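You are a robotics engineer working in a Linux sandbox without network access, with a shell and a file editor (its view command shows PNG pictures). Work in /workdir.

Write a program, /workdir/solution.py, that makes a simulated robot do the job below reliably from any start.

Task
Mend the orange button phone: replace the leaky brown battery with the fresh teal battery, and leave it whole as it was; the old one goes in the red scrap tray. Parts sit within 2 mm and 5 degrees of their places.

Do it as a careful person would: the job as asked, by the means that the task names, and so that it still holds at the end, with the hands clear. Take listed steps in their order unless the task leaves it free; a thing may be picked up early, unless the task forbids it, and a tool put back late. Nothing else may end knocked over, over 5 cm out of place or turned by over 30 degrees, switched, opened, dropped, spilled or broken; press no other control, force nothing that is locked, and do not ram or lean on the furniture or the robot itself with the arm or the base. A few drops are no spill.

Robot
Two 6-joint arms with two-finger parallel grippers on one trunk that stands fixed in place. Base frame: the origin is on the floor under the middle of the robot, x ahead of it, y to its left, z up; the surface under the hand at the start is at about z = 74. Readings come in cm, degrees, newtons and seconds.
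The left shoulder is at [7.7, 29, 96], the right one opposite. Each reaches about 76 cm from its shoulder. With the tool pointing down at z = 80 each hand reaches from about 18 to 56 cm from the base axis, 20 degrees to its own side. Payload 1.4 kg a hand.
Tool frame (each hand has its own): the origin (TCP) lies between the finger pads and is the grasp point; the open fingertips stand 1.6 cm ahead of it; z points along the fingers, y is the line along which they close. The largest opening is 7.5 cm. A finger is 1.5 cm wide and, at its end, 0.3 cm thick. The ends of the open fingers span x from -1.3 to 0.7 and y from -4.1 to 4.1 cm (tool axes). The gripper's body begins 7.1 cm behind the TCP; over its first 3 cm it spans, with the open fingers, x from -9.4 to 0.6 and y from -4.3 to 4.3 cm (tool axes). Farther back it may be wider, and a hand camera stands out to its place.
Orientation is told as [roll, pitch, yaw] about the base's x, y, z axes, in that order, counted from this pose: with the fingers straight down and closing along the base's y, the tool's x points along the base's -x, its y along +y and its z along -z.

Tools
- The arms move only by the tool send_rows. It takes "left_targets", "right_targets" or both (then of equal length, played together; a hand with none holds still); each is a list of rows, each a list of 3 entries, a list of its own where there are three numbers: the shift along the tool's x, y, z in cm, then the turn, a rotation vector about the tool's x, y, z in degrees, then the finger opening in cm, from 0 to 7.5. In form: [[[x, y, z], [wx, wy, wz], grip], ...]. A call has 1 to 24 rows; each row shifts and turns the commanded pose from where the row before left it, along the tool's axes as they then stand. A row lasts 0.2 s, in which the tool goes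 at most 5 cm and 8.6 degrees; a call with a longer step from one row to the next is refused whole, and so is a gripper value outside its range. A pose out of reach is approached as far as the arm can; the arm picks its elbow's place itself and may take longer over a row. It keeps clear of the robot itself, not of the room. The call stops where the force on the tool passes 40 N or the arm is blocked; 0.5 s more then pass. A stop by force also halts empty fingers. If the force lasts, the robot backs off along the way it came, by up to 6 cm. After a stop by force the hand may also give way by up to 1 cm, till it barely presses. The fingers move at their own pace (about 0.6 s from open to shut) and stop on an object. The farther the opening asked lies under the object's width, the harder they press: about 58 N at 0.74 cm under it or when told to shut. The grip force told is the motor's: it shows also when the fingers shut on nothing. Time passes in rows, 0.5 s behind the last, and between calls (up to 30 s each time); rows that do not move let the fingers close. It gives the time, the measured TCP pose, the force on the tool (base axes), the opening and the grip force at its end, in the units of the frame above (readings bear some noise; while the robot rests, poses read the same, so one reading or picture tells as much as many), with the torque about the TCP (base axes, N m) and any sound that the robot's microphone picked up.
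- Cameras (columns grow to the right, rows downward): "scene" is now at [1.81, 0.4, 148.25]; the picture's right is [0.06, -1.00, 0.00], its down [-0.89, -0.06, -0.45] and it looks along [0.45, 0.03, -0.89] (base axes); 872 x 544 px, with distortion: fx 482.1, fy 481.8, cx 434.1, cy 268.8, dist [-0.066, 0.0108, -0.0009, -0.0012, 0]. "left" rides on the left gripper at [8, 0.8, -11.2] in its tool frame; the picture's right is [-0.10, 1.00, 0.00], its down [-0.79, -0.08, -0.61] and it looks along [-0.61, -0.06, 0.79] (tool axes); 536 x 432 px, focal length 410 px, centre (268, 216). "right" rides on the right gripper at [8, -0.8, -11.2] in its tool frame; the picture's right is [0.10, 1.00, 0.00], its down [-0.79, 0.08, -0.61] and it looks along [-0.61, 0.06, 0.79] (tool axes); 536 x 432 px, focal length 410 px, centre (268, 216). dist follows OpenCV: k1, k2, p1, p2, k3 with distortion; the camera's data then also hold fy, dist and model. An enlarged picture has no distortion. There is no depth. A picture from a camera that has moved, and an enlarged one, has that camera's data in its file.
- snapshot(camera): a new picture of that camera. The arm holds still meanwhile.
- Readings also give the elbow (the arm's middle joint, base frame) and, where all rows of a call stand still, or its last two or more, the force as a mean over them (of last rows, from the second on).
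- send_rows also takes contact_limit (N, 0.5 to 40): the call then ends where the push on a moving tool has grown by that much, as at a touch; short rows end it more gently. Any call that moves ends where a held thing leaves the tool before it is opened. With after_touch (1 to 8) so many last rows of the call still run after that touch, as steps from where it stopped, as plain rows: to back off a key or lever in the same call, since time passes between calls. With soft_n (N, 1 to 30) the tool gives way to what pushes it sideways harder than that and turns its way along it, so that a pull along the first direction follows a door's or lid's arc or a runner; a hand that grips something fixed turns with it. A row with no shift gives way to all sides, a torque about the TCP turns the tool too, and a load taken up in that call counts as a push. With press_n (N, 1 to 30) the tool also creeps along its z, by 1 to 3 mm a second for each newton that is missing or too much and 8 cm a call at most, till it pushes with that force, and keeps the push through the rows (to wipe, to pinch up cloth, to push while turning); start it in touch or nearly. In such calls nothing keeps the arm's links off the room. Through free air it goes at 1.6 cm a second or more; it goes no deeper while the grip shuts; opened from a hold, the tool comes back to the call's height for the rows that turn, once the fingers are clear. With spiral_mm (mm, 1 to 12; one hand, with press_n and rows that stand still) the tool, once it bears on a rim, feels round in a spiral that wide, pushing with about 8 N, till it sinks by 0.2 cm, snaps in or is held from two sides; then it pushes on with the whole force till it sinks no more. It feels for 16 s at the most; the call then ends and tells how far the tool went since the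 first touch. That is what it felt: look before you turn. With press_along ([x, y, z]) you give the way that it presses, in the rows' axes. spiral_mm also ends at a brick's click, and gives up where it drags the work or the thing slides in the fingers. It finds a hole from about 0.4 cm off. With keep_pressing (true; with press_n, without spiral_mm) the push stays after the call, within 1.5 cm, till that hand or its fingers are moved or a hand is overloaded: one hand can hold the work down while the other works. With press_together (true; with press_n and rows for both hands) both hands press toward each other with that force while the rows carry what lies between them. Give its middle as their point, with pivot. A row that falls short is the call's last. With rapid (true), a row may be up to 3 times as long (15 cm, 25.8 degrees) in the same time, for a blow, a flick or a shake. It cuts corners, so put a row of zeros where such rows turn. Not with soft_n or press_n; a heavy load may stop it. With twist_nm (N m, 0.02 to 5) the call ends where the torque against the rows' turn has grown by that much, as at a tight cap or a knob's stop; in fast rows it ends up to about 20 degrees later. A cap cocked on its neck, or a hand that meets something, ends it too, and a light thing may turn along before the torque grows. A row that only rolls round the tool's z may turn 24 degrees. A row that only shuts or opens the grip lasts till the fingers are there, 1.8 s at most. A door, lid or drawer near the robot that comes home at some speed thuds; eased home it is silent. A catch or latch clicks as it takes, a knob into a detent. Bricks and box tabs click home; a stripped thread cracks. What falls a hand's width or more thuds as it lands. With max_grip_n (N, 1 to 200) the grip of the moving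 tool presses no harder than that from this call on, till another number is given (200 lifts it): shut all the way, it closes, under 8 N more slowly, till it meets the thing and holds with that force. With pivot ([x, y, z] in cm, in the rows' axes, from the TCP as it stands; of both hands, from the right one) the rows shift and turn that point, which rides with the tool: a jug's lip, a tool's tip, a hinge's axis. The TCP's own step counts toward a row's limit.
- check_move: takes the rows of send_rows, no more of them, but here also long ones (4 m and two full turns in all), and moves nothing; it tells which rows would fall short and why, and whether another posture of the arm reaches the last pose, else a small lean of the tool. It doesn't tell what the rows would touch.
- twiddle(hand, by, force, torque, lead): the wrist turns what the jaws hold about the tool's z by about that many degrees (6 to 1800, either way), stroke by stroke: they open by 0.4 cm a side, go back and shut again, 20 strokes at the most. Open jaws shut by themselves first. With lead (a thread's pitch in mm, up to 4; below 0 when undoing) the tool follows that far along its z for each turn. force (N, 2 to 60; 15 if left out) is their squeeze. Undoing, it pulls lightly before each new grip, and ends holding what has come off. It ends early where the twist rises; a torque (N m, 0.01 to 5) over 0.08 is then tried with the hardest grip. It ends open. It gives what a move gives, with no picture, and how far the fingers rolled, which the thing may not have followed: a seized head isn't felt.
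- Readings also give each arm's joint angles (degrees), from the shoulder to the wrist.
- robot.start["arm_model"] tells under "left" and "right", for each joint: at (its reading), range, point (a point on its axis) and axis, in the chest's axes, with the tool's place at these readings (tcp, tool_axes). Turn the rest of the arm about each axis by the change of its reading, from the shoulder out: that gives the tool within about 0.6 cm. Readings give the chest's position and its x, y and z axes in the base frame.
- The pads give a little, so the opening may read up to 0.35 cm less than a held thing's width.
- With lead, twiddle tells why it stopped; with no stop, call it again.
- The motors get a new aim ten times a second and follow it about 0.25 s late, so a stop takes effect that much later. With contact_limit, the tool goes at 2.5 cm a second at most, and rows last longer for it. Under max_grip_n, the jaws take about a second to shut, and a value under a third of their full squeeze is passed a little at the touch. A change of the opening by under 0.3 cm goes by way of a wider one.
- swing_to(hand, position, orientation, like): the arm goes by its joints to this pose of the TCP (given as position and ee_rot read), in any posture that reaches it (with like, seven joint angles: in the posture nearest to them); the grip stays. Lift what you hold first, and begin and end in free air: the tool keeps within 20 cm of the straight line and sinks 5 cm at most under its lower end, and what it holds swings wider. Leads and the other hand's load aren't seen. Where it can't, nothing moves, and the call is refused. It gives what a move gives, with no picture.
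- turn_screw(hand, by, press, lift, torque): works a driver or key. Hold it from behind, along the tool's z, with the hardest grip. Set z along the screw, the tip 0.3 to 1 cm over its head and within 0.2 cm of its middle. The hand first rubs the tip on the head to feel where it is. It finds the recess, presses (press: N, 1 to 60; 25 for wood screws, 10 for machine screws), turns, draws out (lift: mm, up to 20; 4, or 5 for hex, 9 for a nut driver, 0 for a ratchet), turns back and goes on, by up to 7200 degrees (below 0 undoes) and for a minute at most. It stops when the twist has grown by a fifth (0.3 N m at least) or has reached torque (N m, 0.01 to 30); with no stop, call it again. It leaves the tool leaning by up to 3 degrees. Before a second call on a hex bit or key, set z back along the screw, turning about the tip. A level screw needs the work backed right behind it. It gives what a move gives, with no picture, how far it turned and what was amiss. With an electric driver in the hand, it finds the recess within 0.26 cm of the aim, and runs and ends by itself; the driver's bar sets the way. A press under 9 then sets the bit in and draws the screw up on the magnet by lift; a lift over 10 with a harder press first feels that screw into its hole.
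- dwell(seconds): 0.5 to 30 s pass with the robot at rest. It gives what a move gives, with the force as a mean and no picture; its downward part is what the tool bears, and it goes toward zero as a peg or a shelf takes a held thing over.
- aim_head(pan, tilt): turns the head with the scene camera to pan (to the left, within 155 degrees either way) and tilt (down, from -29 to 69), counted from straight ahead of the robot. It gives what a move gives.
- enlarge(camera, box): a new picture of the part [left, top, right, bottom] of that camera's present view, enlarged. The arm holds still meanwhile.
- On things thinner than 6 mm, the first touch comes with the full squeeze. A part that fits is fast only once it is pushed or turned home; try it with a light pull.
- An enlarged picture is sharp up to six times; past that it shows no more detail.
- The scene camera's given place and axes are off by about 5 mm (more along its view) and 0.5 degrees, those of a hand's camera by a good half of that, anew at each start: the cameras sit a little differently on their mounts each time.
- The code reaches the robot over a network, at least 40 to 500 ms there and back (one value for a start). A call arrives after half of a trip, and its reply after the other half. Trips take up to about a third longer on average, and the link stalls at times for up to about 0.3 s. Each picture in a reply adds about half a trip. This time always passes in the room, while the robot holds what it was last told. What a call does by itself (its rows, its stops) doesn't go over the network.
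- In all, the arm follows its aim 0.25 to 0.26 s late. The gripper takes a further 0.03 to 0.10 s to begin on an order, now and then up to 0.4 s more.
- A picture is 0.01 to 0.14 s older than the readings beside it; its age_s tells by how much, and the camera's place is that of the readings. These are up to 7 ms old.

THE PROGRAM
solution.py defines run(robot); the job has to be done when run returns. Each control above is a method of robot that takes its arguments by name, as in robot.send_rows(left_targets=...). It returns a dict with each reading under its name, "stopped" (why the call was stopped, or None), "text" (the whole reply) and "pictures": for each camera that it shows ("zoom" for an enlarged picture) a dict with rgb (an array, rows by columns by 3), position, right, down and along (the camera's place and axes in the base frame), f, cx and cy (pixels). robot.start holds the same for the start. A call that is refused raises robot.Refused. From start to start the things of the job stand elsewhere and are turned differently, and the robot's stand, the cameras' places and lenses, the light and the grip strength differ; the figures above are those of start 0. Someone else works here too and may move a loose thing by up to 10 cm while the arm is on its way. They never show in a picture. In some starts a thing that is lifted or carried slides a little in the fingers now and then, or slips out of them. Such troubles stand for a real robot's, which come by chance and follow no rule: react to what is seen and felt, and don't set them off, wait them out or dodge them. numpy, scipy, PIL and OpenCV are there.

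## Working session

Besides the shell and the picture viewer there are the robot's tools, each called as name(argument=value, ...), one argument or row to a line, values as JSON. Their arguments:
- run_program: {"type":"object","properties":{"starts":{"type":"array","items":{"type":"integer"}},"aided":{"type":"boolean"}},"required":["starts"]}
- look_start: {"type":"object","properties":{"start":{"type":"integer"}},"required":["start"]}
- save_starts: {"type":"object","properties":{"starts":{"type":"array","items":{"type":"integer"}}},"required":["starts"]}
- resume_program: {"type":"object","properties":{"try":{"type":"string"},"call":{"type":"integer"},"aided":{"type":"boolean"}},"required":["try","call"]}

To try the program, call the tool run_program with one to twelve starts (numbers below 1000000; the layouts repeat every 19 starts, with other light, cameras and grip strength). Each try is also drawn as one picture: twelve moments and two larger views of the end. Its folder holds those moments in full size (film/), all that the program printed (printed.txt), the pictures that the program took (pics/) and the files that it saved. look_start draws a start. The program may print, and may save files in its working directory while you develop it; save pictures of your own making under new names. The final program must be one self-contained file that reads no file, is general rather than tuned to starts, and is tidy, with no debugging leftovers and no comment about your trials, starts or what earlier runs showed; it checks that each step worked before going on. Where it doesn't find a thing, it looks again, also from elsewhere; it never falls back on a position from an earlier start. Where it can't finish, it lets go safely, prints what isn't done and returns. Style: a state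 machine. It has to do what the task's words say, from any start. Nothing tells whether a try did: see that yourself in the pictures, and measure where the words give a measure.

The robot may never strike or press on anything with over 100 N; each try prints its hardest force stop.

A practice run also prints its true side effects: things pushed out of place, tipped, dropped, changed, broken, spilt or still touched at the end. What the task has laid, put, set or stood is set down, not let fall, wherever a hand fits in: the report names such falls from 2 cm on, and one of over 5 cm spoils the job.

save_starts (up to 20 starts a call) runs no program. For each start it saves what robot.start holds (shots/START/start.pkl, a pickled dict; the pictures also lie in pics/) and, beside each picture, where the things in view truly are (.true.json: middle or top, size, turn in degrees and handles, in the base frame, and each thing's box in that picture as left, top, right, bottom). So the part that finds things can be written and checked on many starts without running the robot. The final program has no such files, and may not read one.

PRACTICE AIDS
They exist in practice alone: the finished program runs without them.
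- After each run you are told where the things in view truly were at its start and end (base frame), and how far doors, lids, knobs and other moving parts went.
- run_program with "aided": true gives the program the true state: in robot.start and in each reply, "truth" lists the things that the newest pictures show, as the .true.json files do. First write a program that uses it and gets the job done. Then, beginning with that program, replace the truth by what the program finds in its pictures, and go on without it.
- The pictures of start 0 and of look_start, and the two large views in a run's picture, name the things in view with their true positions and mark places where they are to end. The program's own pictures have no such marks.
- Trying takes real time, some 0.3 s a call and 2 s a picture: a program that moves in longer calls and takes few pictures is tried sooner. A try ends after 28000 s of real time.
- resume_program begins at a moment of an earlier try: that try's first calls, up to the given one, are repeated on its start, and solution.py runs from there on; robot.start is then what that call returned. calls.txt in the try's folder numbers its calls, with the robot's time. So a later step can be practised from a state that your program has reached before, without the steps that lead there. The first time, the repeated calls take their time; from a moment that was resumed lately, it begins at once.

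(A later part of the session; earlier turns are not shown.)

run_program(
  starts=[19,20,21,22,23,24,25,26,27,28],
  aided=true,
)

```text
start 19: the program ran to its end; ended at 22 s after 11 calls; force stops 0; side effects: none; picture: runs/023_start19/film.png
truly, at the start (base frame, cm): orange button phone middle [37.4, -5.7, 75.3], turned -124.0 degrees; fresh teal battery middle [38.5, -13.6, 75.6], turned -122.0 degrees; orange battery cover middle [35.9, -4.7, 75.7], turned -124.0 degrees; scrap top [33.9, 23.1, 74.4], turned -90.0 degrees; red scrap tray middle [33.9, 23.1, 75.5], turned -90.0 degrees; blue repair pad middle [39.2, -6.7, 74.6], turned -122.0 degrees; battery leaflet middle [71.4, -16.7, 87.3], turned -77.0 degrees
truly, at the end (base frame, cm): orange button phone middle [37.4, -5.7, 75.3], turned -124.0 degrees; fresh teal battery middle [38.5, -13.6, 75.6], turned -122.0 degrees; orange battery cover middle [35.9, -4.7, 75.7], turned -124.0 degrees; scrap top [33.9, 23.1, 74.4], turned -90.0 degrees; red scrap tray middle [33.9, 23.1, 75.5], turned -90.0 degrees; blue repair pad middle [39.2, -6.7, 74.6], turned -122.0 degrees
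      R t2 move<go<park n7 by [  3.54 -20.88   2.39  -0.09   0.36  19.88] -> [23.94, -34.06, 97.04] [0.0, 0.0, -19.9] F [1.5, -0.5, 1.8] w 7.53  
        TRUE orange button phone [37.4, -5.7, 75.3] -34.0 0 [74.6, 76.1]
        TRUE fresh teal battery [38.5, -13.6, 75.6] -32.0 0 [75.3, 75.8]
        TRUE orange battery cover [35.9, -4.7, 75.7] -34.0 0 [75.3, 76.1]
        TRUE red scrap tray [33.9, 23.1, 75.5] 0.0 0 [74.0, 77.0]
        TRUE blue repair pad [39.2, -6.7, 74.6] -32.0 0 [74.0, 75.3]
      R t4 jaws<calibrate<prepare n2 by [0. 0. 0. 0. 0. 0.] -> [23.92, -34.08, 97.04] [0.0, 0.0, -19.9] F [0.9, 0.3, -0.6] w 7.53  
      L t7 move<go<park n8 by [  4.1   25.79  -0.82  -0.31  -0.36 -20.18] -> [24.03, 34.41, 97.0] [0.0, -0.6, 19.8] F [1.6, 0.6, 0.2] w 7.51  
      L t8 jaws<calibrate<prepare n2 by [0. 0. 0. 0. 0. 0.] -> [24.03, 34.44, 96.99] [0.0, -0.6, 19.9] F [1.3, 0.4, 0.7] w 7.51  
    #3 spot scrap tray [(0.82, array([33.25, 23.75,  0.  ]))]
    #3 spot closed phone [(0.86, array([ 36.5 ,  -5.25, -35.  ])), (0.76, array([ 65.25,  -7.75, -25.  ]))]
    #4 recognise closed phone q0.99 [ 36.56  -5.39  76.17  -0.58   0.08 -33.73] find<run
    #3 spot fresh battery [(0.87, array([ 37.75, -13.25, -30.  ]))]
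    #5 recognise fresh battery q0.99 [ 38.11 -13.52  75.    -0.37  -0.55 -31.18] find<run
    #3 spot open phone []
    #3 spot cover [(0.77, array([ 35.5,  -4.5, -35. ])), (0.7, array([ 64.75,  -7.25, -25.  ])), (0.55, array([ 39.5 ,  -7.25, -35.  ]))]
    #6 recognise cover q0.99 [ 35.08  -4.39  76.16  -1.52  -1.02 -34.01] find<run
    #3 spot old battery []

start 20: the program ran to its end; ended at 19 s after 11 calls; force stops 0; side effects: none; picture: runs/023_start20/film.png
truly, at the start (base frame, cm): orange button phone middle [37.1, -4.2, 75.3], turned -127.0 degrees; fresh teal battery middle [37.8, -16.9, 75.6], turned -115.0 degrees; orange battery cover middle [35.7, -3.2, 75.7], turned -127.0 degrees; scrap top [27.7, 19.2, 74.4], turned -91.0 degrees; red scrap tray middle [27.7, 19.2, 75.5], turned -91.0 degrees; blue repair pad middle [37.7, -10.0, 74.6], turned -115.0 degrees; battery leaflet middle [69.7, -0.2, 87.3], turned -95.0 degrees
truly, at the end (base frame, cm): orange button phone middle [37.1, -4.2, 75.3], turned -127.0 degrees; fresh teal battery middle [37.8, -16.9, 75.6], turned -115.0 degrees; orange battery cover middle [35.7, -3.2, 75.7], turned -127.0 degrees; scrap top [27.7, 19.2, 74.4], turned -91.0 degrees; red scrap tray middle [27.7, 19.2, 75.5], turned -91.0 degrees; blue repair pad middle [37.7, -10.0, 74.6], turned -115.0 degrees
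      R t2 move<go<park n6 by [  2.93 -19.6    2.43   0.24  -0.35  19.98] -> [23.99, -34.03, 97.21] [-0.3, -0.2, -20.0] F [2.1, 0.3, 1.5] w 7.52  
        TRUE orange button phone [37.1, -4.2, 75.3] -37.0 0 [74.6, 76.1]
        TRUE fresh teal battery [37.8, -16.9, 75.6] -25.0 0 [75.3, 75.8]
        TRUE orange battery cover [35.7, -3.2, 75.7] -37.0 0 [75.3, 76.1]
        TRUE red scrap tray [27.7, 19.2, 75.5] -1.0 0 [74.0, 77.0]
        TRUE blue repair pad [37.7, -10.0, 74.6] -25.0 0 [74.0, 75.3]
      R t4 jaws<calibrate<prepare n2 by [0. 0. 0. 0. 0. 0.] -> [23.9, -34.07, 97.18] [-0.3, -0.1, -20.0] F [0.5, -0.3, -1.0] w 7.52  
      L t6 move<go<park n7 by [  3.46  21.91  -0.8   -0.11  -0.43 -20.28] -> [24.16, 33.99, 97.25] [0.0, -0.7, 20.0] F [-0.5, -0.6, 0.5] w 7.49  
      L t7 jaws<calibrate<prepare n2 by [0. 0. 0. 0. 0. 0.] -> [24.14, 34.02, 97.25] [0.1, -0.7, 20.0] F [0.3, -0.5, 0.2] w 7.49  
    #3 spot scrap tray [(0.87, array([28.5 , 19.25,  0.  ]))]
    #3 spot closed phone [(0.86, array([ 37.25,  -4.5 , -40.  ])), (0.72, array([ 65.5, -10.5,  -5. ])), (0.46, array([ 68.25,  10.5 , -25.  ]))]
    #4 recognise closed phone q0.99 [ 37.61  -4.5   75.88  -0.74  -0.3  -37.21] find<run
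    #3 spot fresh battery [(0.89, array([ 38.25, -17.25, -25.  ]))]
    #5 recognise fresh battery q0.99 [ 38.75 -17.46  74.68  -0.32  -1.08 -25.56] find<run
    #3 spot open phone []
    #3 spot cover [(0.76, array([ 36.5,  -3.5, -40. ])), (0.75, array([ 64.75, -10.5 ,  -5.  ])), (0.6, array([ 67.25,  11.75, -85.  ]))]
    #6 recognise cover q0.99 [ 36.19  -3.41  75.9   -1.94  -1.38 -37.57] find<run
    #3 spot old battery []

start 21: the program ran to its end; ended at 21 s after 14 calls; force stops 0; side effects: none; picture: runs/023_start21/film.png
truly, at the start (base frame, cm): orange button phone middle [42.8, -2.8, 75.3], turned -113.0 degrees; fresh teal battery middle [46.6, -13.8, 75.6], turned -98.0 degrees; orange battery cover middle [41.2, -2.1, 75.7], turned -113.0 degrees; scrap top [56.4, 14.7, 74.4], turned -77.0 degrees; blue repair pad middle [44.5, -7.2, 74.6], turned -98.0 degrees; red scrap tray middle [56.4, 14.7, 75.5], turned -77.0 degrees
truly, at the end (base frame, cm): orange button phone middle [42.8, -2.8, 75.3], turned -113.0 degrees; fresh teal battery middle [46.6, -13.8, 75.6], turned -98.0 degrees; orange battery cover middle [41.2, -2.1, 75.7], turned -113.0 degrees; scrap top [56.4, 14.7, 74.4], turned -77.0 degrees; blue repair pad middle [44.5, -7.2, 74.6], turned -98.0 degrees; red scrap tray middle [56.4, 14.7, 75.5], turned -77.0 degrees
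      R t2 move<go<park n7 by [  3.34 -21.43   4.37   0.11  -0.43  20.18] -> [24.08, -33.96, 97.13] [-0.2, -0.1, -20.0] F [2.2, 0.4, 1.2] w 7.5  
        TRUE orange button phone [42.8, -2.8, 75.3] -23.0 0 [74.6, 76.1]
        TRUE fresh teal battery [46.6, -13.8, 75.6] -8.0 0 [75.3, 75.8]
        TRUE orange battery cover [41.2, -2.1, 75.7] -23.0 0 [75.3, 76.1]
        TRUE blue repair pad [44.5, -7.2, 74.6] -8.0 0 [74.0, 75.3]
        TRUE red scrap tray [56.4, 14.7, 75.5] 13.0 0 [74.0, 77.0]
      R t3 jaws<calibrate<prepare n2 by [0. 0. 0. 0. 0. 0.] -> [24.07, -33.97, 97.13] [-0.2, 0.0, -20.0] F [0.8, 0.0, 0.6] w 7.5  
      L t6 move<go<park n8 by [  4.13  24.21  -0.82   0.33   0.21 -20.08] -> [24.13, 34.07, 97.17] [0.0, -0.2, 19.8] F [3.0, -0.2, 1.4] w 7.47  
      L t7 jaws<calibrate<prepare n2 by [0. 0. 0. 0. 0. 0.] -> [24.08, 34.11, 97.2] [-0.2, -0.2, 20.0] F [1.1, 0.3, 1.6] w 7.47  
    #3 spot scrap tray [(0.78, array([57.5, 15.5, 15. ]))]
    #3 spot closed phone [(0.89, array([ 42.5,  -2.5, -25. ]))]
    #4 recognise closed phone q0.95 [ 43.03  -2.54  75.47  -0.52  -1.79 -23.01] find<run
    #3 spot fresh battery [(0.88, array([ 46.5 , -13.75, -10.  ]))]
    #5 recognise fresh battery q0.94 [ 46.75 -13.72  75.41   0.6   -0.57  -7.9 ] find<run
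    #3 spot open phone []
    #3 spot cover [(0.77, array([ 41.25,  -1.75, -25.  ])), (0.63, array([ 45.75,  -3.75, -25.  ]))]
    #6 recognise cover q0.94 [ 41.48  -1.84  75.25  -1.62  -3.57 -23.28] find<run
    #3 spot old battery [(0.8, array([ 20.75, -38.5 , -90.  ])), (0.73, array([ 20.5, -31. , -90. ])), (0.72, array([ 20.75,  23.5 , -90.  ]))]
    #7 recognise old battery q0.40 [ 20.66 -38.06  74.94   0.    -0.05 -90.2 ] find<run
    #8 recognise old battery q0.36 [ 20.67 -30.98  75.01   0.03  -0.02 -90.16] find<run
    #9 recognise old battery q0.33 [ 20.86  23.7   75.03  -0.24   0.06 -90.26] find<run

start 22: the program ran to its end; ended at 21 s after 11 calls; force stops 0; side effects: none; picture: runs/023_start22/film.png
truly, at the start (base frame, cm): orange button phone middle [38.1, -11.9, 75.3], turned -75.0 degrees; fresh teal battery middle [39.3, -17.6, 75.6], turned -72.0 degrees; orange battery cover middle [36.4, -12.4, 75.7], turned -75.0 degrees; scrap top [37.7, 18.1, 74.4], turned -111.0 degrees; blue repair pad middle [34.5, -12.6, 74.6], turned -72.0 degrees; red scrap tray middle [37.7, 18.1, 75.5], turned -111.0 degrees; battery leaflet middle [63.7, -12.1, 87.3], turned -87.0 degrees
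truly, at the end (base frame, cm): orange button phone middle [38.1, -11.9, 75.3], turned -75.0 degrees; fresh teal battery middle [39.3, -17.6, 75.6], turned -72.0 degrees; orange battery cover middle [36.4, -12.4, 75.7], turned -75.0 degrees; scrap top [37.7, 18.1, 74.4], turned -111.0 degrees; red scrap tray middle [37.7, 18.1, 75.5], turned -111.0 degrees; blue repair pad middle [34.5, -12.6, 74.6], turned -72.0 degrees
      R t2 move<go<park n6 by [  7.97 -15.71  -0.83   0.43  -0.18  19.98] -> [24.35, -34.09, 96.99] [-0.1, -0.4, -19.8] F [0.9, -0.4, 1.0] w 7.5  
        TRUE orange button phone [38.1, -11.9, 75.3] 15.0 0 [74.6, 76.1]
        TRUE fresh teal battery [39.3, -17.6, 75.6] 18.0 0 [75.3, 75.8]
        TRUE orange battery cover [36.4, -12.4, 75.7] 15.0 0 [75.3, 76.1]
        TRUE red scrap tray [37.7, 18.1, 75.5] -21.0 0 [74.0, 77.0]
        TRUE blue repair pad [34.5, -12.6, 74.6] 18.0 0 [74.0, 75.3]
      R t4 jaws<calibrate<prepare n2 by [0. 0. 0. 0. 0. 0.] -> [24.35, -34.11, 96.99] [-0.1, -0.4, -19.8] F [0.9, -0.6, 1.3] w 7.5  
      L t7 move<go<park n9 by [ -1.53  29.48  -0.77   0.35   0.27 -20.18] -> [24.2, 34.0, 96.9] [0.1, -0.2, 19.8] F [-0.8, -0.5, -1.1] w 7.47  
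      L t8 jaws<calibrate<prepare n2 by [0. 0. 0. 0. 0. 0.] -> [24.23, 34.08, 96.9] [0.0, -0.2, 20.0] F [0.1, -1.0, 0.5] w 7.47  
    #3 spot scrap tray [(0.81, array([ 38. ,  17.5, -20. ]))]
    #3 spot closed phone [(0.85, array([ 37.75, -12.5 ,  15.  ])), (0.77, array([ 60.25, -24.25, -10.  ])), (0.63, array([ 60.25,  -2.5 , -25.  ]))]
    #4 recognise closed phone q1.00 [ 38.26 -12.44  75.55   0.14  -0.16  14.71] find<run
    #3 spot fresh battery [(0.87, array([ 39.25, -18.  ,  20.  ]))]
    #5 recognise fresh battery q0.95 [ 39.67 -18.23  74.87   1.12  -0.27  18.05] find<run
    #3 spot open phone []
    #3 spot cover [(0.76, array([ 36.75, -13.  ,  15.  ])), (0.73, array([ 59.5 , -24.25, -10.  ])), (0.7, array([ 64.75, -25.25, -10.  ]))]
    #6 recognise cover q1.00 [ 36.51 -12.89  75.58   0.66  -1.19  15.06] find<run
    #3 spot old battery []

start 23: the program ran to its end; ended at 16 s after 11 calls; force stops 0; side effects: none; picture: runs/023_start23/film.png
truly, at the start (base frame, cm): orange button phone middle [38.1, -7.1, 75.3], turned -136.0 degrees; fresh teal battery middle [38.9, -19.4, 75.6], turned -118.0 degrees; orange battery cover middle [36.8, -5.9, 75.7], turned -136.0 degrees; scrap top [45.0, 19.9, 74.4], turned -127.0 degrees; red scrap tray middle [45.0, 19.9, 75.5], turned -127.0 degrees; blue repair pad middle [39.1, -12.5, 74.6], turned -118.0 degrees; battery leaflet middle [69.5, -14.0, 87.3], turned -92.0 degrees
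truly, at the end (base frame, cm): orange button phone middle [38.1, -7.1, 75.3], turned -136.0 degrees; fresh teal battery middle [38.9, -19.4, 75.6], turned -118.0 degrees; orange battery cover middle [36.8, -5.9, 75.7], turned -136.0 degrees; scrap top [45.0, 19.9, 74.4], turned -127.0 degrees; red scrap tray middle [45.0, 19.9, 75.5], turned -127.0 degrees; blue repair pad middle [39.1, -12.5, 74.6], turned -118.0 degrees
      R t2 move<go<park n5 by [  7.12 -13.67   1.92   0.41  -0.38  20.34] -> [24.11, -34.55, 97.31] [-0.2, -0.3, -20.4] F [0.0, -0.3, 0.1] w 7.49  
        TRUE orange button phone [38.1, -7.1, 75.3] -46.0 0 [74.6, 76.1]
        TRUE fresh teal battery [38.9, -19.4, 75.6] -28.0 0 [75.3, 75.8]
        TRUE orange battery cover [36.8, -5.9, 75.7] -46.0 0 [75.3, 76.1]
        TRUE red scrap tray [45.0, 19.9, 75.5] -37.0 0 [74.0, 77.0]
        TRUE blue repair pad [39.1, -12.5, 74.6] -28.0 0 [74.0, 75.3]
      R t3 jaws<calibrate<prepare n2 by [0. 0. 0. 0. 0. 0.] -> [24.11, -34.57, 97.31] [-0.2, -0.3, -20.5] F [1.1, 0.9, 0.3] w 7.49  
      L t6 move<go<park n8 by [  3.94  24.26  -0.84  -0.23  -0.25 -20.18] -> [24.38, 33.89, 96.98] [0.1, -0.3, 19.7] F [1.0, 0.4, 0.8] w 7.48  
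      L t6 jaws<calibrate<prepare n2 by [0. 0. 0. 0. 0. 0.] -> [24.34, 33.94, 96.98] [0.1, -0.4, 19.9] F [0.6, -1.2, 0.2] w 7.48  
    #3 spot scrap tray [(0.72, array([ 45.25,  20.  , -40.  ]))]
    #3 spot closed phone [(0.92, array([ 37.5 ,  -7.25, -45.  ])), (0.77, array([ 64.5, -25. , -15. ])), (0.61, array([ 66.,  -4., -30.]))]
    #4 recognise closed phone q1.00 [ 37.97  -7.33  75.49  -0.45   0.52 -45.81] find<run
    #3 spot fresh battery [(0.89, array([ 38.5, -19.5, -25. ]))]
    #5 recognise fresh battery q0.99 [ 39.23 -19.88  74.28   0.1   -0.36 -27.67] find<run
    #3 spot open phone []
    #3 spot cover [(0.81, array([ 36.75,  -6.  , -45.  ])), (0.72, array([ 63.75, -25.  , -10.  ])), (0.61, array([ 40.25,  -9.5 , -45.  ]))]
    #6 recognise cover q1.00 [ 36.68  -6.04  75.58  -1.41  -0.28 -46.15] find<run
    #3 spot old battery []

start 24: the program ran to its end; ended at 22 s after 14 calls; force stops 0; side effects: none; picture: runs/023_start24/film.png
truly, at the start (base frame, cm): orange button phone middle [42.8, -4.7, 75.3], turned -71.0 degrees; fresh teal battery middle [47.5, -12.9, 75.6], turned -59.0 degrees; orange battery cover middle [41.1, -5.3, 75.7], turned -71.0 degrees; scrap top [48.6, 25.4, 74.4], turned -63.0 degrees; blue repair pad middle [41.7, -9.1, 74.6], turned -59.0 degrees; red scrap tray middle [48.6, 25.4, 75.5], turned -63.0 degrees
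truly, at the end (base frame, cm): orange button phone middle [42.8, -4.7, 75.3], turned -71.0 degrees; fresh teal battery middle [47.5, -12.9, 75.6], turned -59.0 degrees; orange battery cover middle [41.1, -5.3, 75.7], turned -71.0 degrees; scrap top [48.6, 25.4, 74.4], turned -63.0 degrees; red scrap tray middle [48.6, 25.4, 75.5], turned -63.0 degrees; blue repair pad middle [41.7, -9.1, 74.6], turned -59.0 degrees
      R t2 move<go<park n6 by [  2.37 -17.96   3.13   0.15  -0.34  19.98] -> [24.28, -33.98, 97.03] [0.0, -0.1, -20.0] F [0.3, -1.0, -1.1] w 7.49  
        TRUE orange button phone [42.8, -4.7, 75.3] 19.0 0 [74.6, 76.1]
        TRUE fresh teal battery [47.5, -12.9, 75.6] 31.0 0 [75.3, 75.8]
        TRUE orange battery cover [41.1, -5.3, 75.7] 19.0 0 [75.3, 76.1]
        TRUE red scrap tray [48.6, 25.4, 75.5] 27.0 0 [74.0, 77.0]
        TRUE blue repair pad [41.7, -9.1, 74.6] 31.0 0 [74.0, 75.3]
      R t3 jaws<calibrate<prepare n2 by [0. 0. 0. 0. 0. 0.] -> [24.28, -34.01, 97.02] [0.0, -0.1, -20.1] F [0.3, 0.2, -0.3] w 7.49  
      L t6 move<go<park n6 by [  3.01  19.1    3.04   0.56   0.02 -20.08] -> [24.0, 33.81, 97.06] [-0.2, -0.3, 20.0] F [2.4, 0.1, 1.9] w 7.49  
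      L t7 jaws<calibrate<prepare n2 by [0. 0. 0. 0. 0. 0.] -> [23.95, 33.86, 97.02] [-0.2, -0.2, 20.2] F [1.6, -0.3, 0.1] w 7.49  
    #3 spot scrap tray [(0.89, array([48.5, 26. , 25. ]))]
    #3 spot closed phone [(0.84, array([42.  , -4.25, 20.  ]))]
    #4 recognise closed phone q1.00 [43.   -4.36 75.06  0.46 -0.01 19.83] find<run
    #3 spot fresh battery [(0.85, array([ 47.25, -12.25,  30.  ]))]
    #5 recognise fresh battery q0.95 [ 47.87 -12.47  74.77   1.11   0.78  31.75] find<run
    #3 spot open phone []
    #3 spot cover [(0.75, array([41.25, -5.  , 25.  ])), (0.56, array([45.75, -3.25, 25.  ])), (0.48, array([69.25, -5.25, -5.  ]))]
    #6 recognise cover q0.99 [41.34 -4.97 75.02  0.95 -0.96 20.1 ] find<run
    #3 spot old battery [(0.8, array([ 21.  , -30.75, -90.  ])), (0.74, array([ 21.25, -38.25, -90.  ])), (0.72, array([ 21., -27., -90.]))]
    #7 recognise old battery q0.36 [ 21.3  -30.66  75.01  -0.07  -0.01 -89.26] find<run
    #8 recognise old battery q0.40 [ 21.42 -37.71  74.95  -0.15   0.08 -89.23] find<run
    #9 recognise old battery q0.31 [ 21.26 -26.11  74.94  -0.07  -0.15 -89.35] find<run

start 25: the program ran to its end; ended at 19 s after 12 calls; force stops 0; side effects: none; picture: runs/023_start25/film.png
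truly, at the start (base frame, cm): orange button phone middle [41.1, -11.3, 75.3], turned -71.0 degrees; fresh teal battery middle [49.3, -21.3, 75.6], turned -81.0 degrees; orange battery cover middle [39.4, -11.9, 75.7], turned -71.0 degrees; scrap top [33.2, 10.1, 74.4], turned -92.0 degrees; red scrap tray middle [33.2, 10.1, 75.5], turned -92.0 degrees; blue repair pad middle [45.4, -15.6, 74.6], turned -81.0 degrees; battery leaflet middle [73.1, -18.0, 87.3], turned -96.0 degrees
truly, at the end (base frame, cm): orange button phone middle [41.1, -11.3, 75.3], turned -71.0 degrees; fresh teal battery middle [49.3, -21.3, 75.6], turned -81.0 degrees; orange battery cover middle [39.4, -11.9, 75.7], turned -71.0 degrees; scrap top [33.2, 10.1, 74.4], turned -92.0 degrees; red scrap tray middle [33.2, 10.1, 75.5], turned -92.0 degrees; blue repair pad middle [45.4, -15.6, 74.6], turned -81.0 degrees
      R t2 move<go<park n4 by [ 5.34 -9.94 -0.73  0.39 -0.16 20.24] -> [24.27, -33.97, 97.02] [-0.1, -0.6, -20.3] F [1.4, 0.1, 0.2] w 7.5  
        TRUE orange button phone [41.1, -11.3, 75.3] 19.0 0 [74.6, 76.1]
        TRUE fresh teal battery [49.3, -21.3, 75.6] 9.0 0 [75.3, 75.8]
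        TRUE orange battery cover [39.4, -11.9, 75.7] 19.0 0 [75.3, 76.1]
        TRUE red scrap tray [33.2, 10.1, 75.5] -2.0 0 [74.0, 77.0]
        TRUE blue repair pad [45.4, -15.6, 74.6] 9.0 0 [74.0, 75.3]
      R t3 jaws<calibrate<prepare n2 by [0. 0. 0. 0. 0. 0.] -> [24.26, -33.96, 97.01] [0.0, -0.5, -20.3] F [1.0, -0.2, 0.7] w 7.5  
      L t6 move<go<park n9 by [ -1.55  29.12  -0.81   0.25   0.26 -20.28] -> [23.73, 33.96, 96.95] [-0.4, -0.2, 19.9] F [-1.3, -0.8, -0.9] w 7.52  
      L t7 jaws<calibrate<prepare n2 by [0. 0. 0. 0. 0. 0.] -> [23.73, 34.01, 96.95] [-0.3, -0.2, 20.0] F [-0.6, -0.8, -0.6] w 7.52  
    #3 spot scrap tray [(0.88, array([33.75, 10.5 ,  0.  ]))]
    #3 spot closed phone [(0.86, array([ 41., -11.,  20.])), (0.5, array([ 68.5, -28. , -15. ]))]
    #4 recognise closed phone q1.00 [ 41.16 -10.91  76.2   -0.22  -0.33  19.68] find<run
    #3 spot fresh battery [(0.9, array([ 49.5, -21. ,   5. ]))]
    #5 recognise fresh battery q1.00 [ 49.93 -21.1   75.41   0.32  -0.69   9.27] find<run
    #3 spot open phone [(0.49, array([ 19.75,   8.5 , 175.  ]))]
    #6 recognise open phone q0.17 [20.47  8.14 76.18 -0.56 -0.43 -1.64] find<run
    #3 spot cover [(0.76, array([ 40.  , -11.75,  20.  ])), (0.6, array([ 68., -28., -10.])), (0.57, array([ 44.5, -10. ,  20. ]))]
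    #7 recognise cover q1.00 [ 39.45 -11.5   76.23   0.32  -1.47  20.06] find<run
    #3 spot old battery []

start 26: the program ran to its end; ended at 19 s after 14 calls; force stops 0; side effects: none; picture: runs/023_start26/film.png
truly, at the start (base frame, cm): orange button phone middle [50.0, -6.2, 75.3], turned -100.0 degrees; fresh teal battery middle [45.8, -13.9, 75.6], turned -113.0 degrees; orange battery cover middle [48.2, -5.9, 75.7], turned -100.0 degrees; scrap top [58.2, 16.9, 74.4], turned -96.0 degrees; blue repair pad middle [45.5, -7.1, 74.6], turned -113.0 degrees; red scrap tray middle [58.2, 16.9, 75.5], turned -96.0 degrees
truly, at the end (base frame, cm): orange button phone middle [50.0, -6.2, 75.3], turned -100.0 degrees; fresh teal battery middle [45.8, -13.9, 75.6], turned -113.0 degrees; orange battery cover middle [48.2, -5.9, 75.7], turned -100.0 degrees; scrap top [58.2, 16.9, 74.4], turned -96.0 degrees; blue repair pad middle [45.5, -7.1, 74.6], turned -113.0 degrees; red scrap tray middle [58.2, 16.9, 75.5], turned -96.0 degrees
      R t2 move<go<park n7 by [ -2.56 -22.52   5.3    0.29  -0.36  20.08] -> [24.1, -34.0, 97.08] [0.1, -0.4, -19.8] F [1.8, 0.5, 1.0] w 7.5  
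        TRUE orange button phone [50.0, -6.2, 75.3] -10.0 0 [74.6, 76.1]
        TRUE fresh teal battery [45.8, -13.9, 75.6] -23.0 0 [75.3, 75.8]
        TRUE orange battery cover [48.2, -5.9, 75.7] -10.0 0 [75.3, 76.1]
        TRUE blue repair pad [45.5, -7.1, 74.6] -23.0 0 [74.0, 75.3]
        TRUE red scrap tray [58.2, 16.9, 75.5] -6.0 0 [74.0, 77.0]
      R t3 jaws<calibrate<prepare n2 by [0. 0. 0. 0. 0. 0.] -> [23.99, -34.01, 97.0] [0.1, -0.2, -19.9] F [0.6, 0.2, 1.0] w 7.5  
      L t6 move<go<park n8 by [ -2.03  24.07   3.49   0.44   0.27 -20.08] -> [23.97, 33.87, 97.07] [-0.3, -0.3, 20.0] F [0.6, -0.9, 1.1] w 7.51  
      L t7 jaws<calibrate<prepare n2 by [0. 0. 0. 0. 0. 0.] -> [23.95, 33.91, 97.08] [-0.2, -0.3, 20.1] F [-0.2, -0.2, 1.1] w 7.51  
    #3 spot scrap tray [(0.79, array([58.75, 17.5 , -5.  ]))]
    #3 spot closed phone [(0.89, array([ 49.75,  -5.75, -10.  ]))]
    #4 recognise closed phone q1.00 [50.23 -5.85 75.61 -0.1  -0.04 -9.51] find<run
    #3 spot fresh battery [(0.91, array([ 45.75, -13.5 , -25.  ]))]
    #5 recognise fresh battery q0.98 [ 46.58 -13.78  74.66  -0.33  -0.42 -22.93] find<run
    #3 spot open phone []
    #3 spot cover [(0.78, array([ 48.5,  -5.5, -10. ])), (0.64, array([53.25, -6.25, -5.  ])), (0.51, array([68.75, -5.75, 70.  ]))]
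    #6 recognise cover q0.99 [48.53 -5.56 75.5  -0.38 -1.01 -9.57] find<run
    #3 spot old battery [(0.79, array([ 21.  , -31.25, -90.  ])), (0.75, array([ 21.25, -38.75, -90.  ])), (0.71, array([ 20.5,  23. , -90. ]))]
    #7 recognise old battery q0.36 [ 21.32 -31.09  75.    -0.03  -0.04 -89.54] find<run
    #8 recognise old battery q0.40 [ 21.41 -38.16  74.94  -0.11   0.04 -89.54] find<run
    #9 recognise old battery q0.35 [ 20.07  23.21  75.21   0.32  -0.9  -89.68] find<run

start 27: the program ran to its end; ended at 20 s after 11 calls; force stops 0; side effects: none; picture: runs/023_start27/film.png
truly, at the start (base frame, cm): orange button phone middle [31.0, -16.6, 75.3], turned -128.0 degrees; fresh teal battery middle [29.7, -29.6, 75.6], turned -125.0 degrees; orange battery cover middle [29.6, -15.5, 75.7], turned -128.0 degrees; scrap top [26.4, 6.1, 74.4], turned -55.0 degrees; red scrap tray middle [26.4, 6.1, 75.5], turned -55.0 degrees; blue repair pad middle [30.8, -22.8, 74.6], turned -125.0 degrees; battery leaflet middle [65.6, -15.9, 87.3], turned -85.0 degrees
truly, at the end (base frame, cm): orange button phone middle [31.0, -16.6, 75.3], turned -128.0 degrees; fresh teal battery middle [29.7, -29.6, 75.6], turned -125.0 degrees; orange battery cover middle [29.6, -15.5, 75.7], turned -128.0 degrees; scrap top [26.4, 6.1, 74.4], turned -55.0 degrees; blue repair pad middle [30.8, -22.8, 74.6], turned -125.0 degrees; red scrap tray middle [26.4, 6.1, 75.5], turned -55.0 degrees
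      R t2 move<go<park n4 by [ 6.63  7.37  4.92  0.35  0.05 19.92] -> [24.02, -34.01, 97.12] [-0.1, 0.0, -20.0] F [1.4, -1.5, 0.9] w 7.49  
        TRUE orange button phone [31.0, -16.6, 75.3] -38.0 0 [74.6, 76.1]
        TRUE fresh teal battery [29.7, -29.6, 75.6] -35.0 0 [75.3, 75.8]
        TRUE orange battery cover [29.6, -15.5, 75.7] -38.0 0 [75.3, 76.1]
        TRUE red scrap tray [26.4, 6.1, 75.5] 35.0 0 [74.0, 77.0]
        TRUE blue repair pad [30.8, -22.8, 74.6] -35.0 0 [74.0, 75.3]
      R t3 jaws<calibrate<prepare n2 by [0. 0. 0. 0. 0. 0.] -> [23.97, -33.96, 97.11] [-0.2, 0.1, -20.1] F [1.1, -0.6, -0.6] w 7.49  
      L t7 move<go<park n11 by [ -2.53  35.87  -0.88  -0.21  -0.42 -20.28] -> [24.07, 34.03, 97.06] [0.0, -0.5, 19.6] F [0.5, 1.0, 0.5] w 7.5  
      L t8 jaws<calibrate<prepare n2 by [0. 0. 0. 0. 0. 0.] -> [24.05, 34.08, 97.06] [-0.1, -0.5, 19.8] F [-0.2, -0.3, -1.4] w 7.5  
    #3 spot scrap tray [(0.84, array([27.25,  6.25, 35.  ]))]
    #3 spot closed phone [(0.83, array([ 31.25, -16.75, -40.  ])), (0.74, array([ 63.75, -28.5 , -10.  ])), (0.66, array([ 62.75,  -6.25, -25.  ]))]
    #4 recognise closed phone q0.99 [ 31.36 -16.8   76.54  -0.43  -0.86 -37.72] find<run
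    #3 spot fresh battery [(0.86, array([ 30.25, -30.  , -35.  ]))]
    #5 recognise fresh battery q1.00 [ 30.33 -30.13  75.79  -0.23  -1.07 -34.4 ] find<run
    #3 spot open phone []
    #3 spot cover [(0.75, array([ 30.25, -16.  , -40.  ])), (0.69, array([ 63.  , -28.25,  -5.  ])), (0.66, array([ 62. ,  -5.5, -25. ]))]
    #6 recognise cover q0.98 [ 30.15 -15.86  76.42   1.01   3.73 -37.43] find<run
    #3 spot old battery []

start 28: the program ran to its end; ended at 16 s after 11 calls; force stops 0; side effects: none; picture: runs/023_start28/film.png
truly, at the start (base frame, cm): orange button phone middle [38.0, -1.7, 75.3], turned -85.0 degrees; fresh teal battery middle [45.1, -8.6, 75.6], turned -75.0 degrees; orange battery cover middle [36.2, -1.9, 75.7], turned -85.0 degrees; scrap top [25.4, 19.5, 74.4], turned -71.0 degrees; red scrap tray middle [25.4, 19.5, 75.5], turned -71.0 degrees; blue repair pad middle [40.6, -3.4, 74.6], turned -75.0 degrees; battery leaflet middle [68.6, -6.1, 87.3], turned -84.0 degrees
truly, at the end (base frame, cm): orange button phone middle [38.0, -1.7, 75.3], turned -85.0 degrees; fresh teal battery middle [45.1, -8.6, 75.6], turned -75.0 degrees; orange battery cover middle [36.2, -1.9, 75.7], turned -85.0 degrees; scrap top [25.4, 19.5, 74.4], turned -71.0 degrees; red scrap tray middle [25.4, 19.5, 75.5], turned -71.0 degrees; blue repair pad middle [40.6, -3.4, 74.6], turned -75.0 degrees
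      R t2 move<go<park n8 by [ -2.21 -24.63   4.21  -0.07  -0.6   20.08] -> [24.05, -34.09, 97.35] [-0.1, -0.7, -20.4] F [-0.5, 0.6, 0.3] w 7.49  
        TRUE orange button phone [38.0, -1.7, 75.3] 5.0 0 [74.6, 76.1]
        TRUE fresh teal battery [45.1, -8.6, 75.6] 15.0 0 [75.3, 75.8]
        TRUE orange battery cover [36.2, -1.9, 75.7] 5.0 0 [75.3, 76.1]
        TRUE red scrap tray [25.4, 19.5, 75.5] 19.0 0 [74.0, 77.0]
        TRUE blue repair pad [40.6, -3.4, 74.6] 15.0 0 [74.0, 75.3]
      R t3 jaws<calibrate<prepare n2 by [0. 0. 0. 0. 0. 0.] -> [24.02, -34.16, 97.35] [0.1, -0.6, -20.0] F [0.1, 0.2, 0.8] w 7.49  
      L t6 move<go<park n7 by [  3.63  22.65  -0.79  -0.09  -0.53 -20.28] -> [24.3, 34.21, 96.98] [0.3, -0.4, 20.3] F [1.2, 0.0, -0.7] w 7.49  
      L t7 jaws<calibrate<prepare n2 by [0. 0. 0. 0. 0. 0.] -> [24.3, 34.23, 96.98] [0.3, -0.4, 20.4] F [1.9, 0.4, 0.2] w 7.49  
    #3 spot scrap tray [(0.82, array([25.25, 20.  , 20.  ]))]
    #3 spot closed phone [(0.84, array([37.25, -1.5 ,  5.  ])), (0.71, array([ 65.25, -17.  ,  -5.  ])), (0.63, array([ 64.  ,   4.25, -25.  ]))]
    #4 recognise closed phone q0.99 [37.97 -1.42 75.27 -0.52 -0.39  5.54] find<run
    #3 spot fresh battery [(0.86, array([44.75, -8.25, 15.  ]))]
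    #5 recognise fresh battery q0.98 [45.25 -8.22 75.03  0.34  0.33 15.6 ] find<run
    #3 spot open phone []
    #3 spot cover [(0.74, array([36.25, -1.75,  5.  ])), (0.72, array([ 64.75, -17.  ,  -5.  ])), (0.58, array([ 63.5 ,   5.25, -15.  ]))]
    #6 recognise cover q0.97 [36.22 -1.61 75.16  0.06 -1.99  5.63] find<run
    #3 spot old battery []
```

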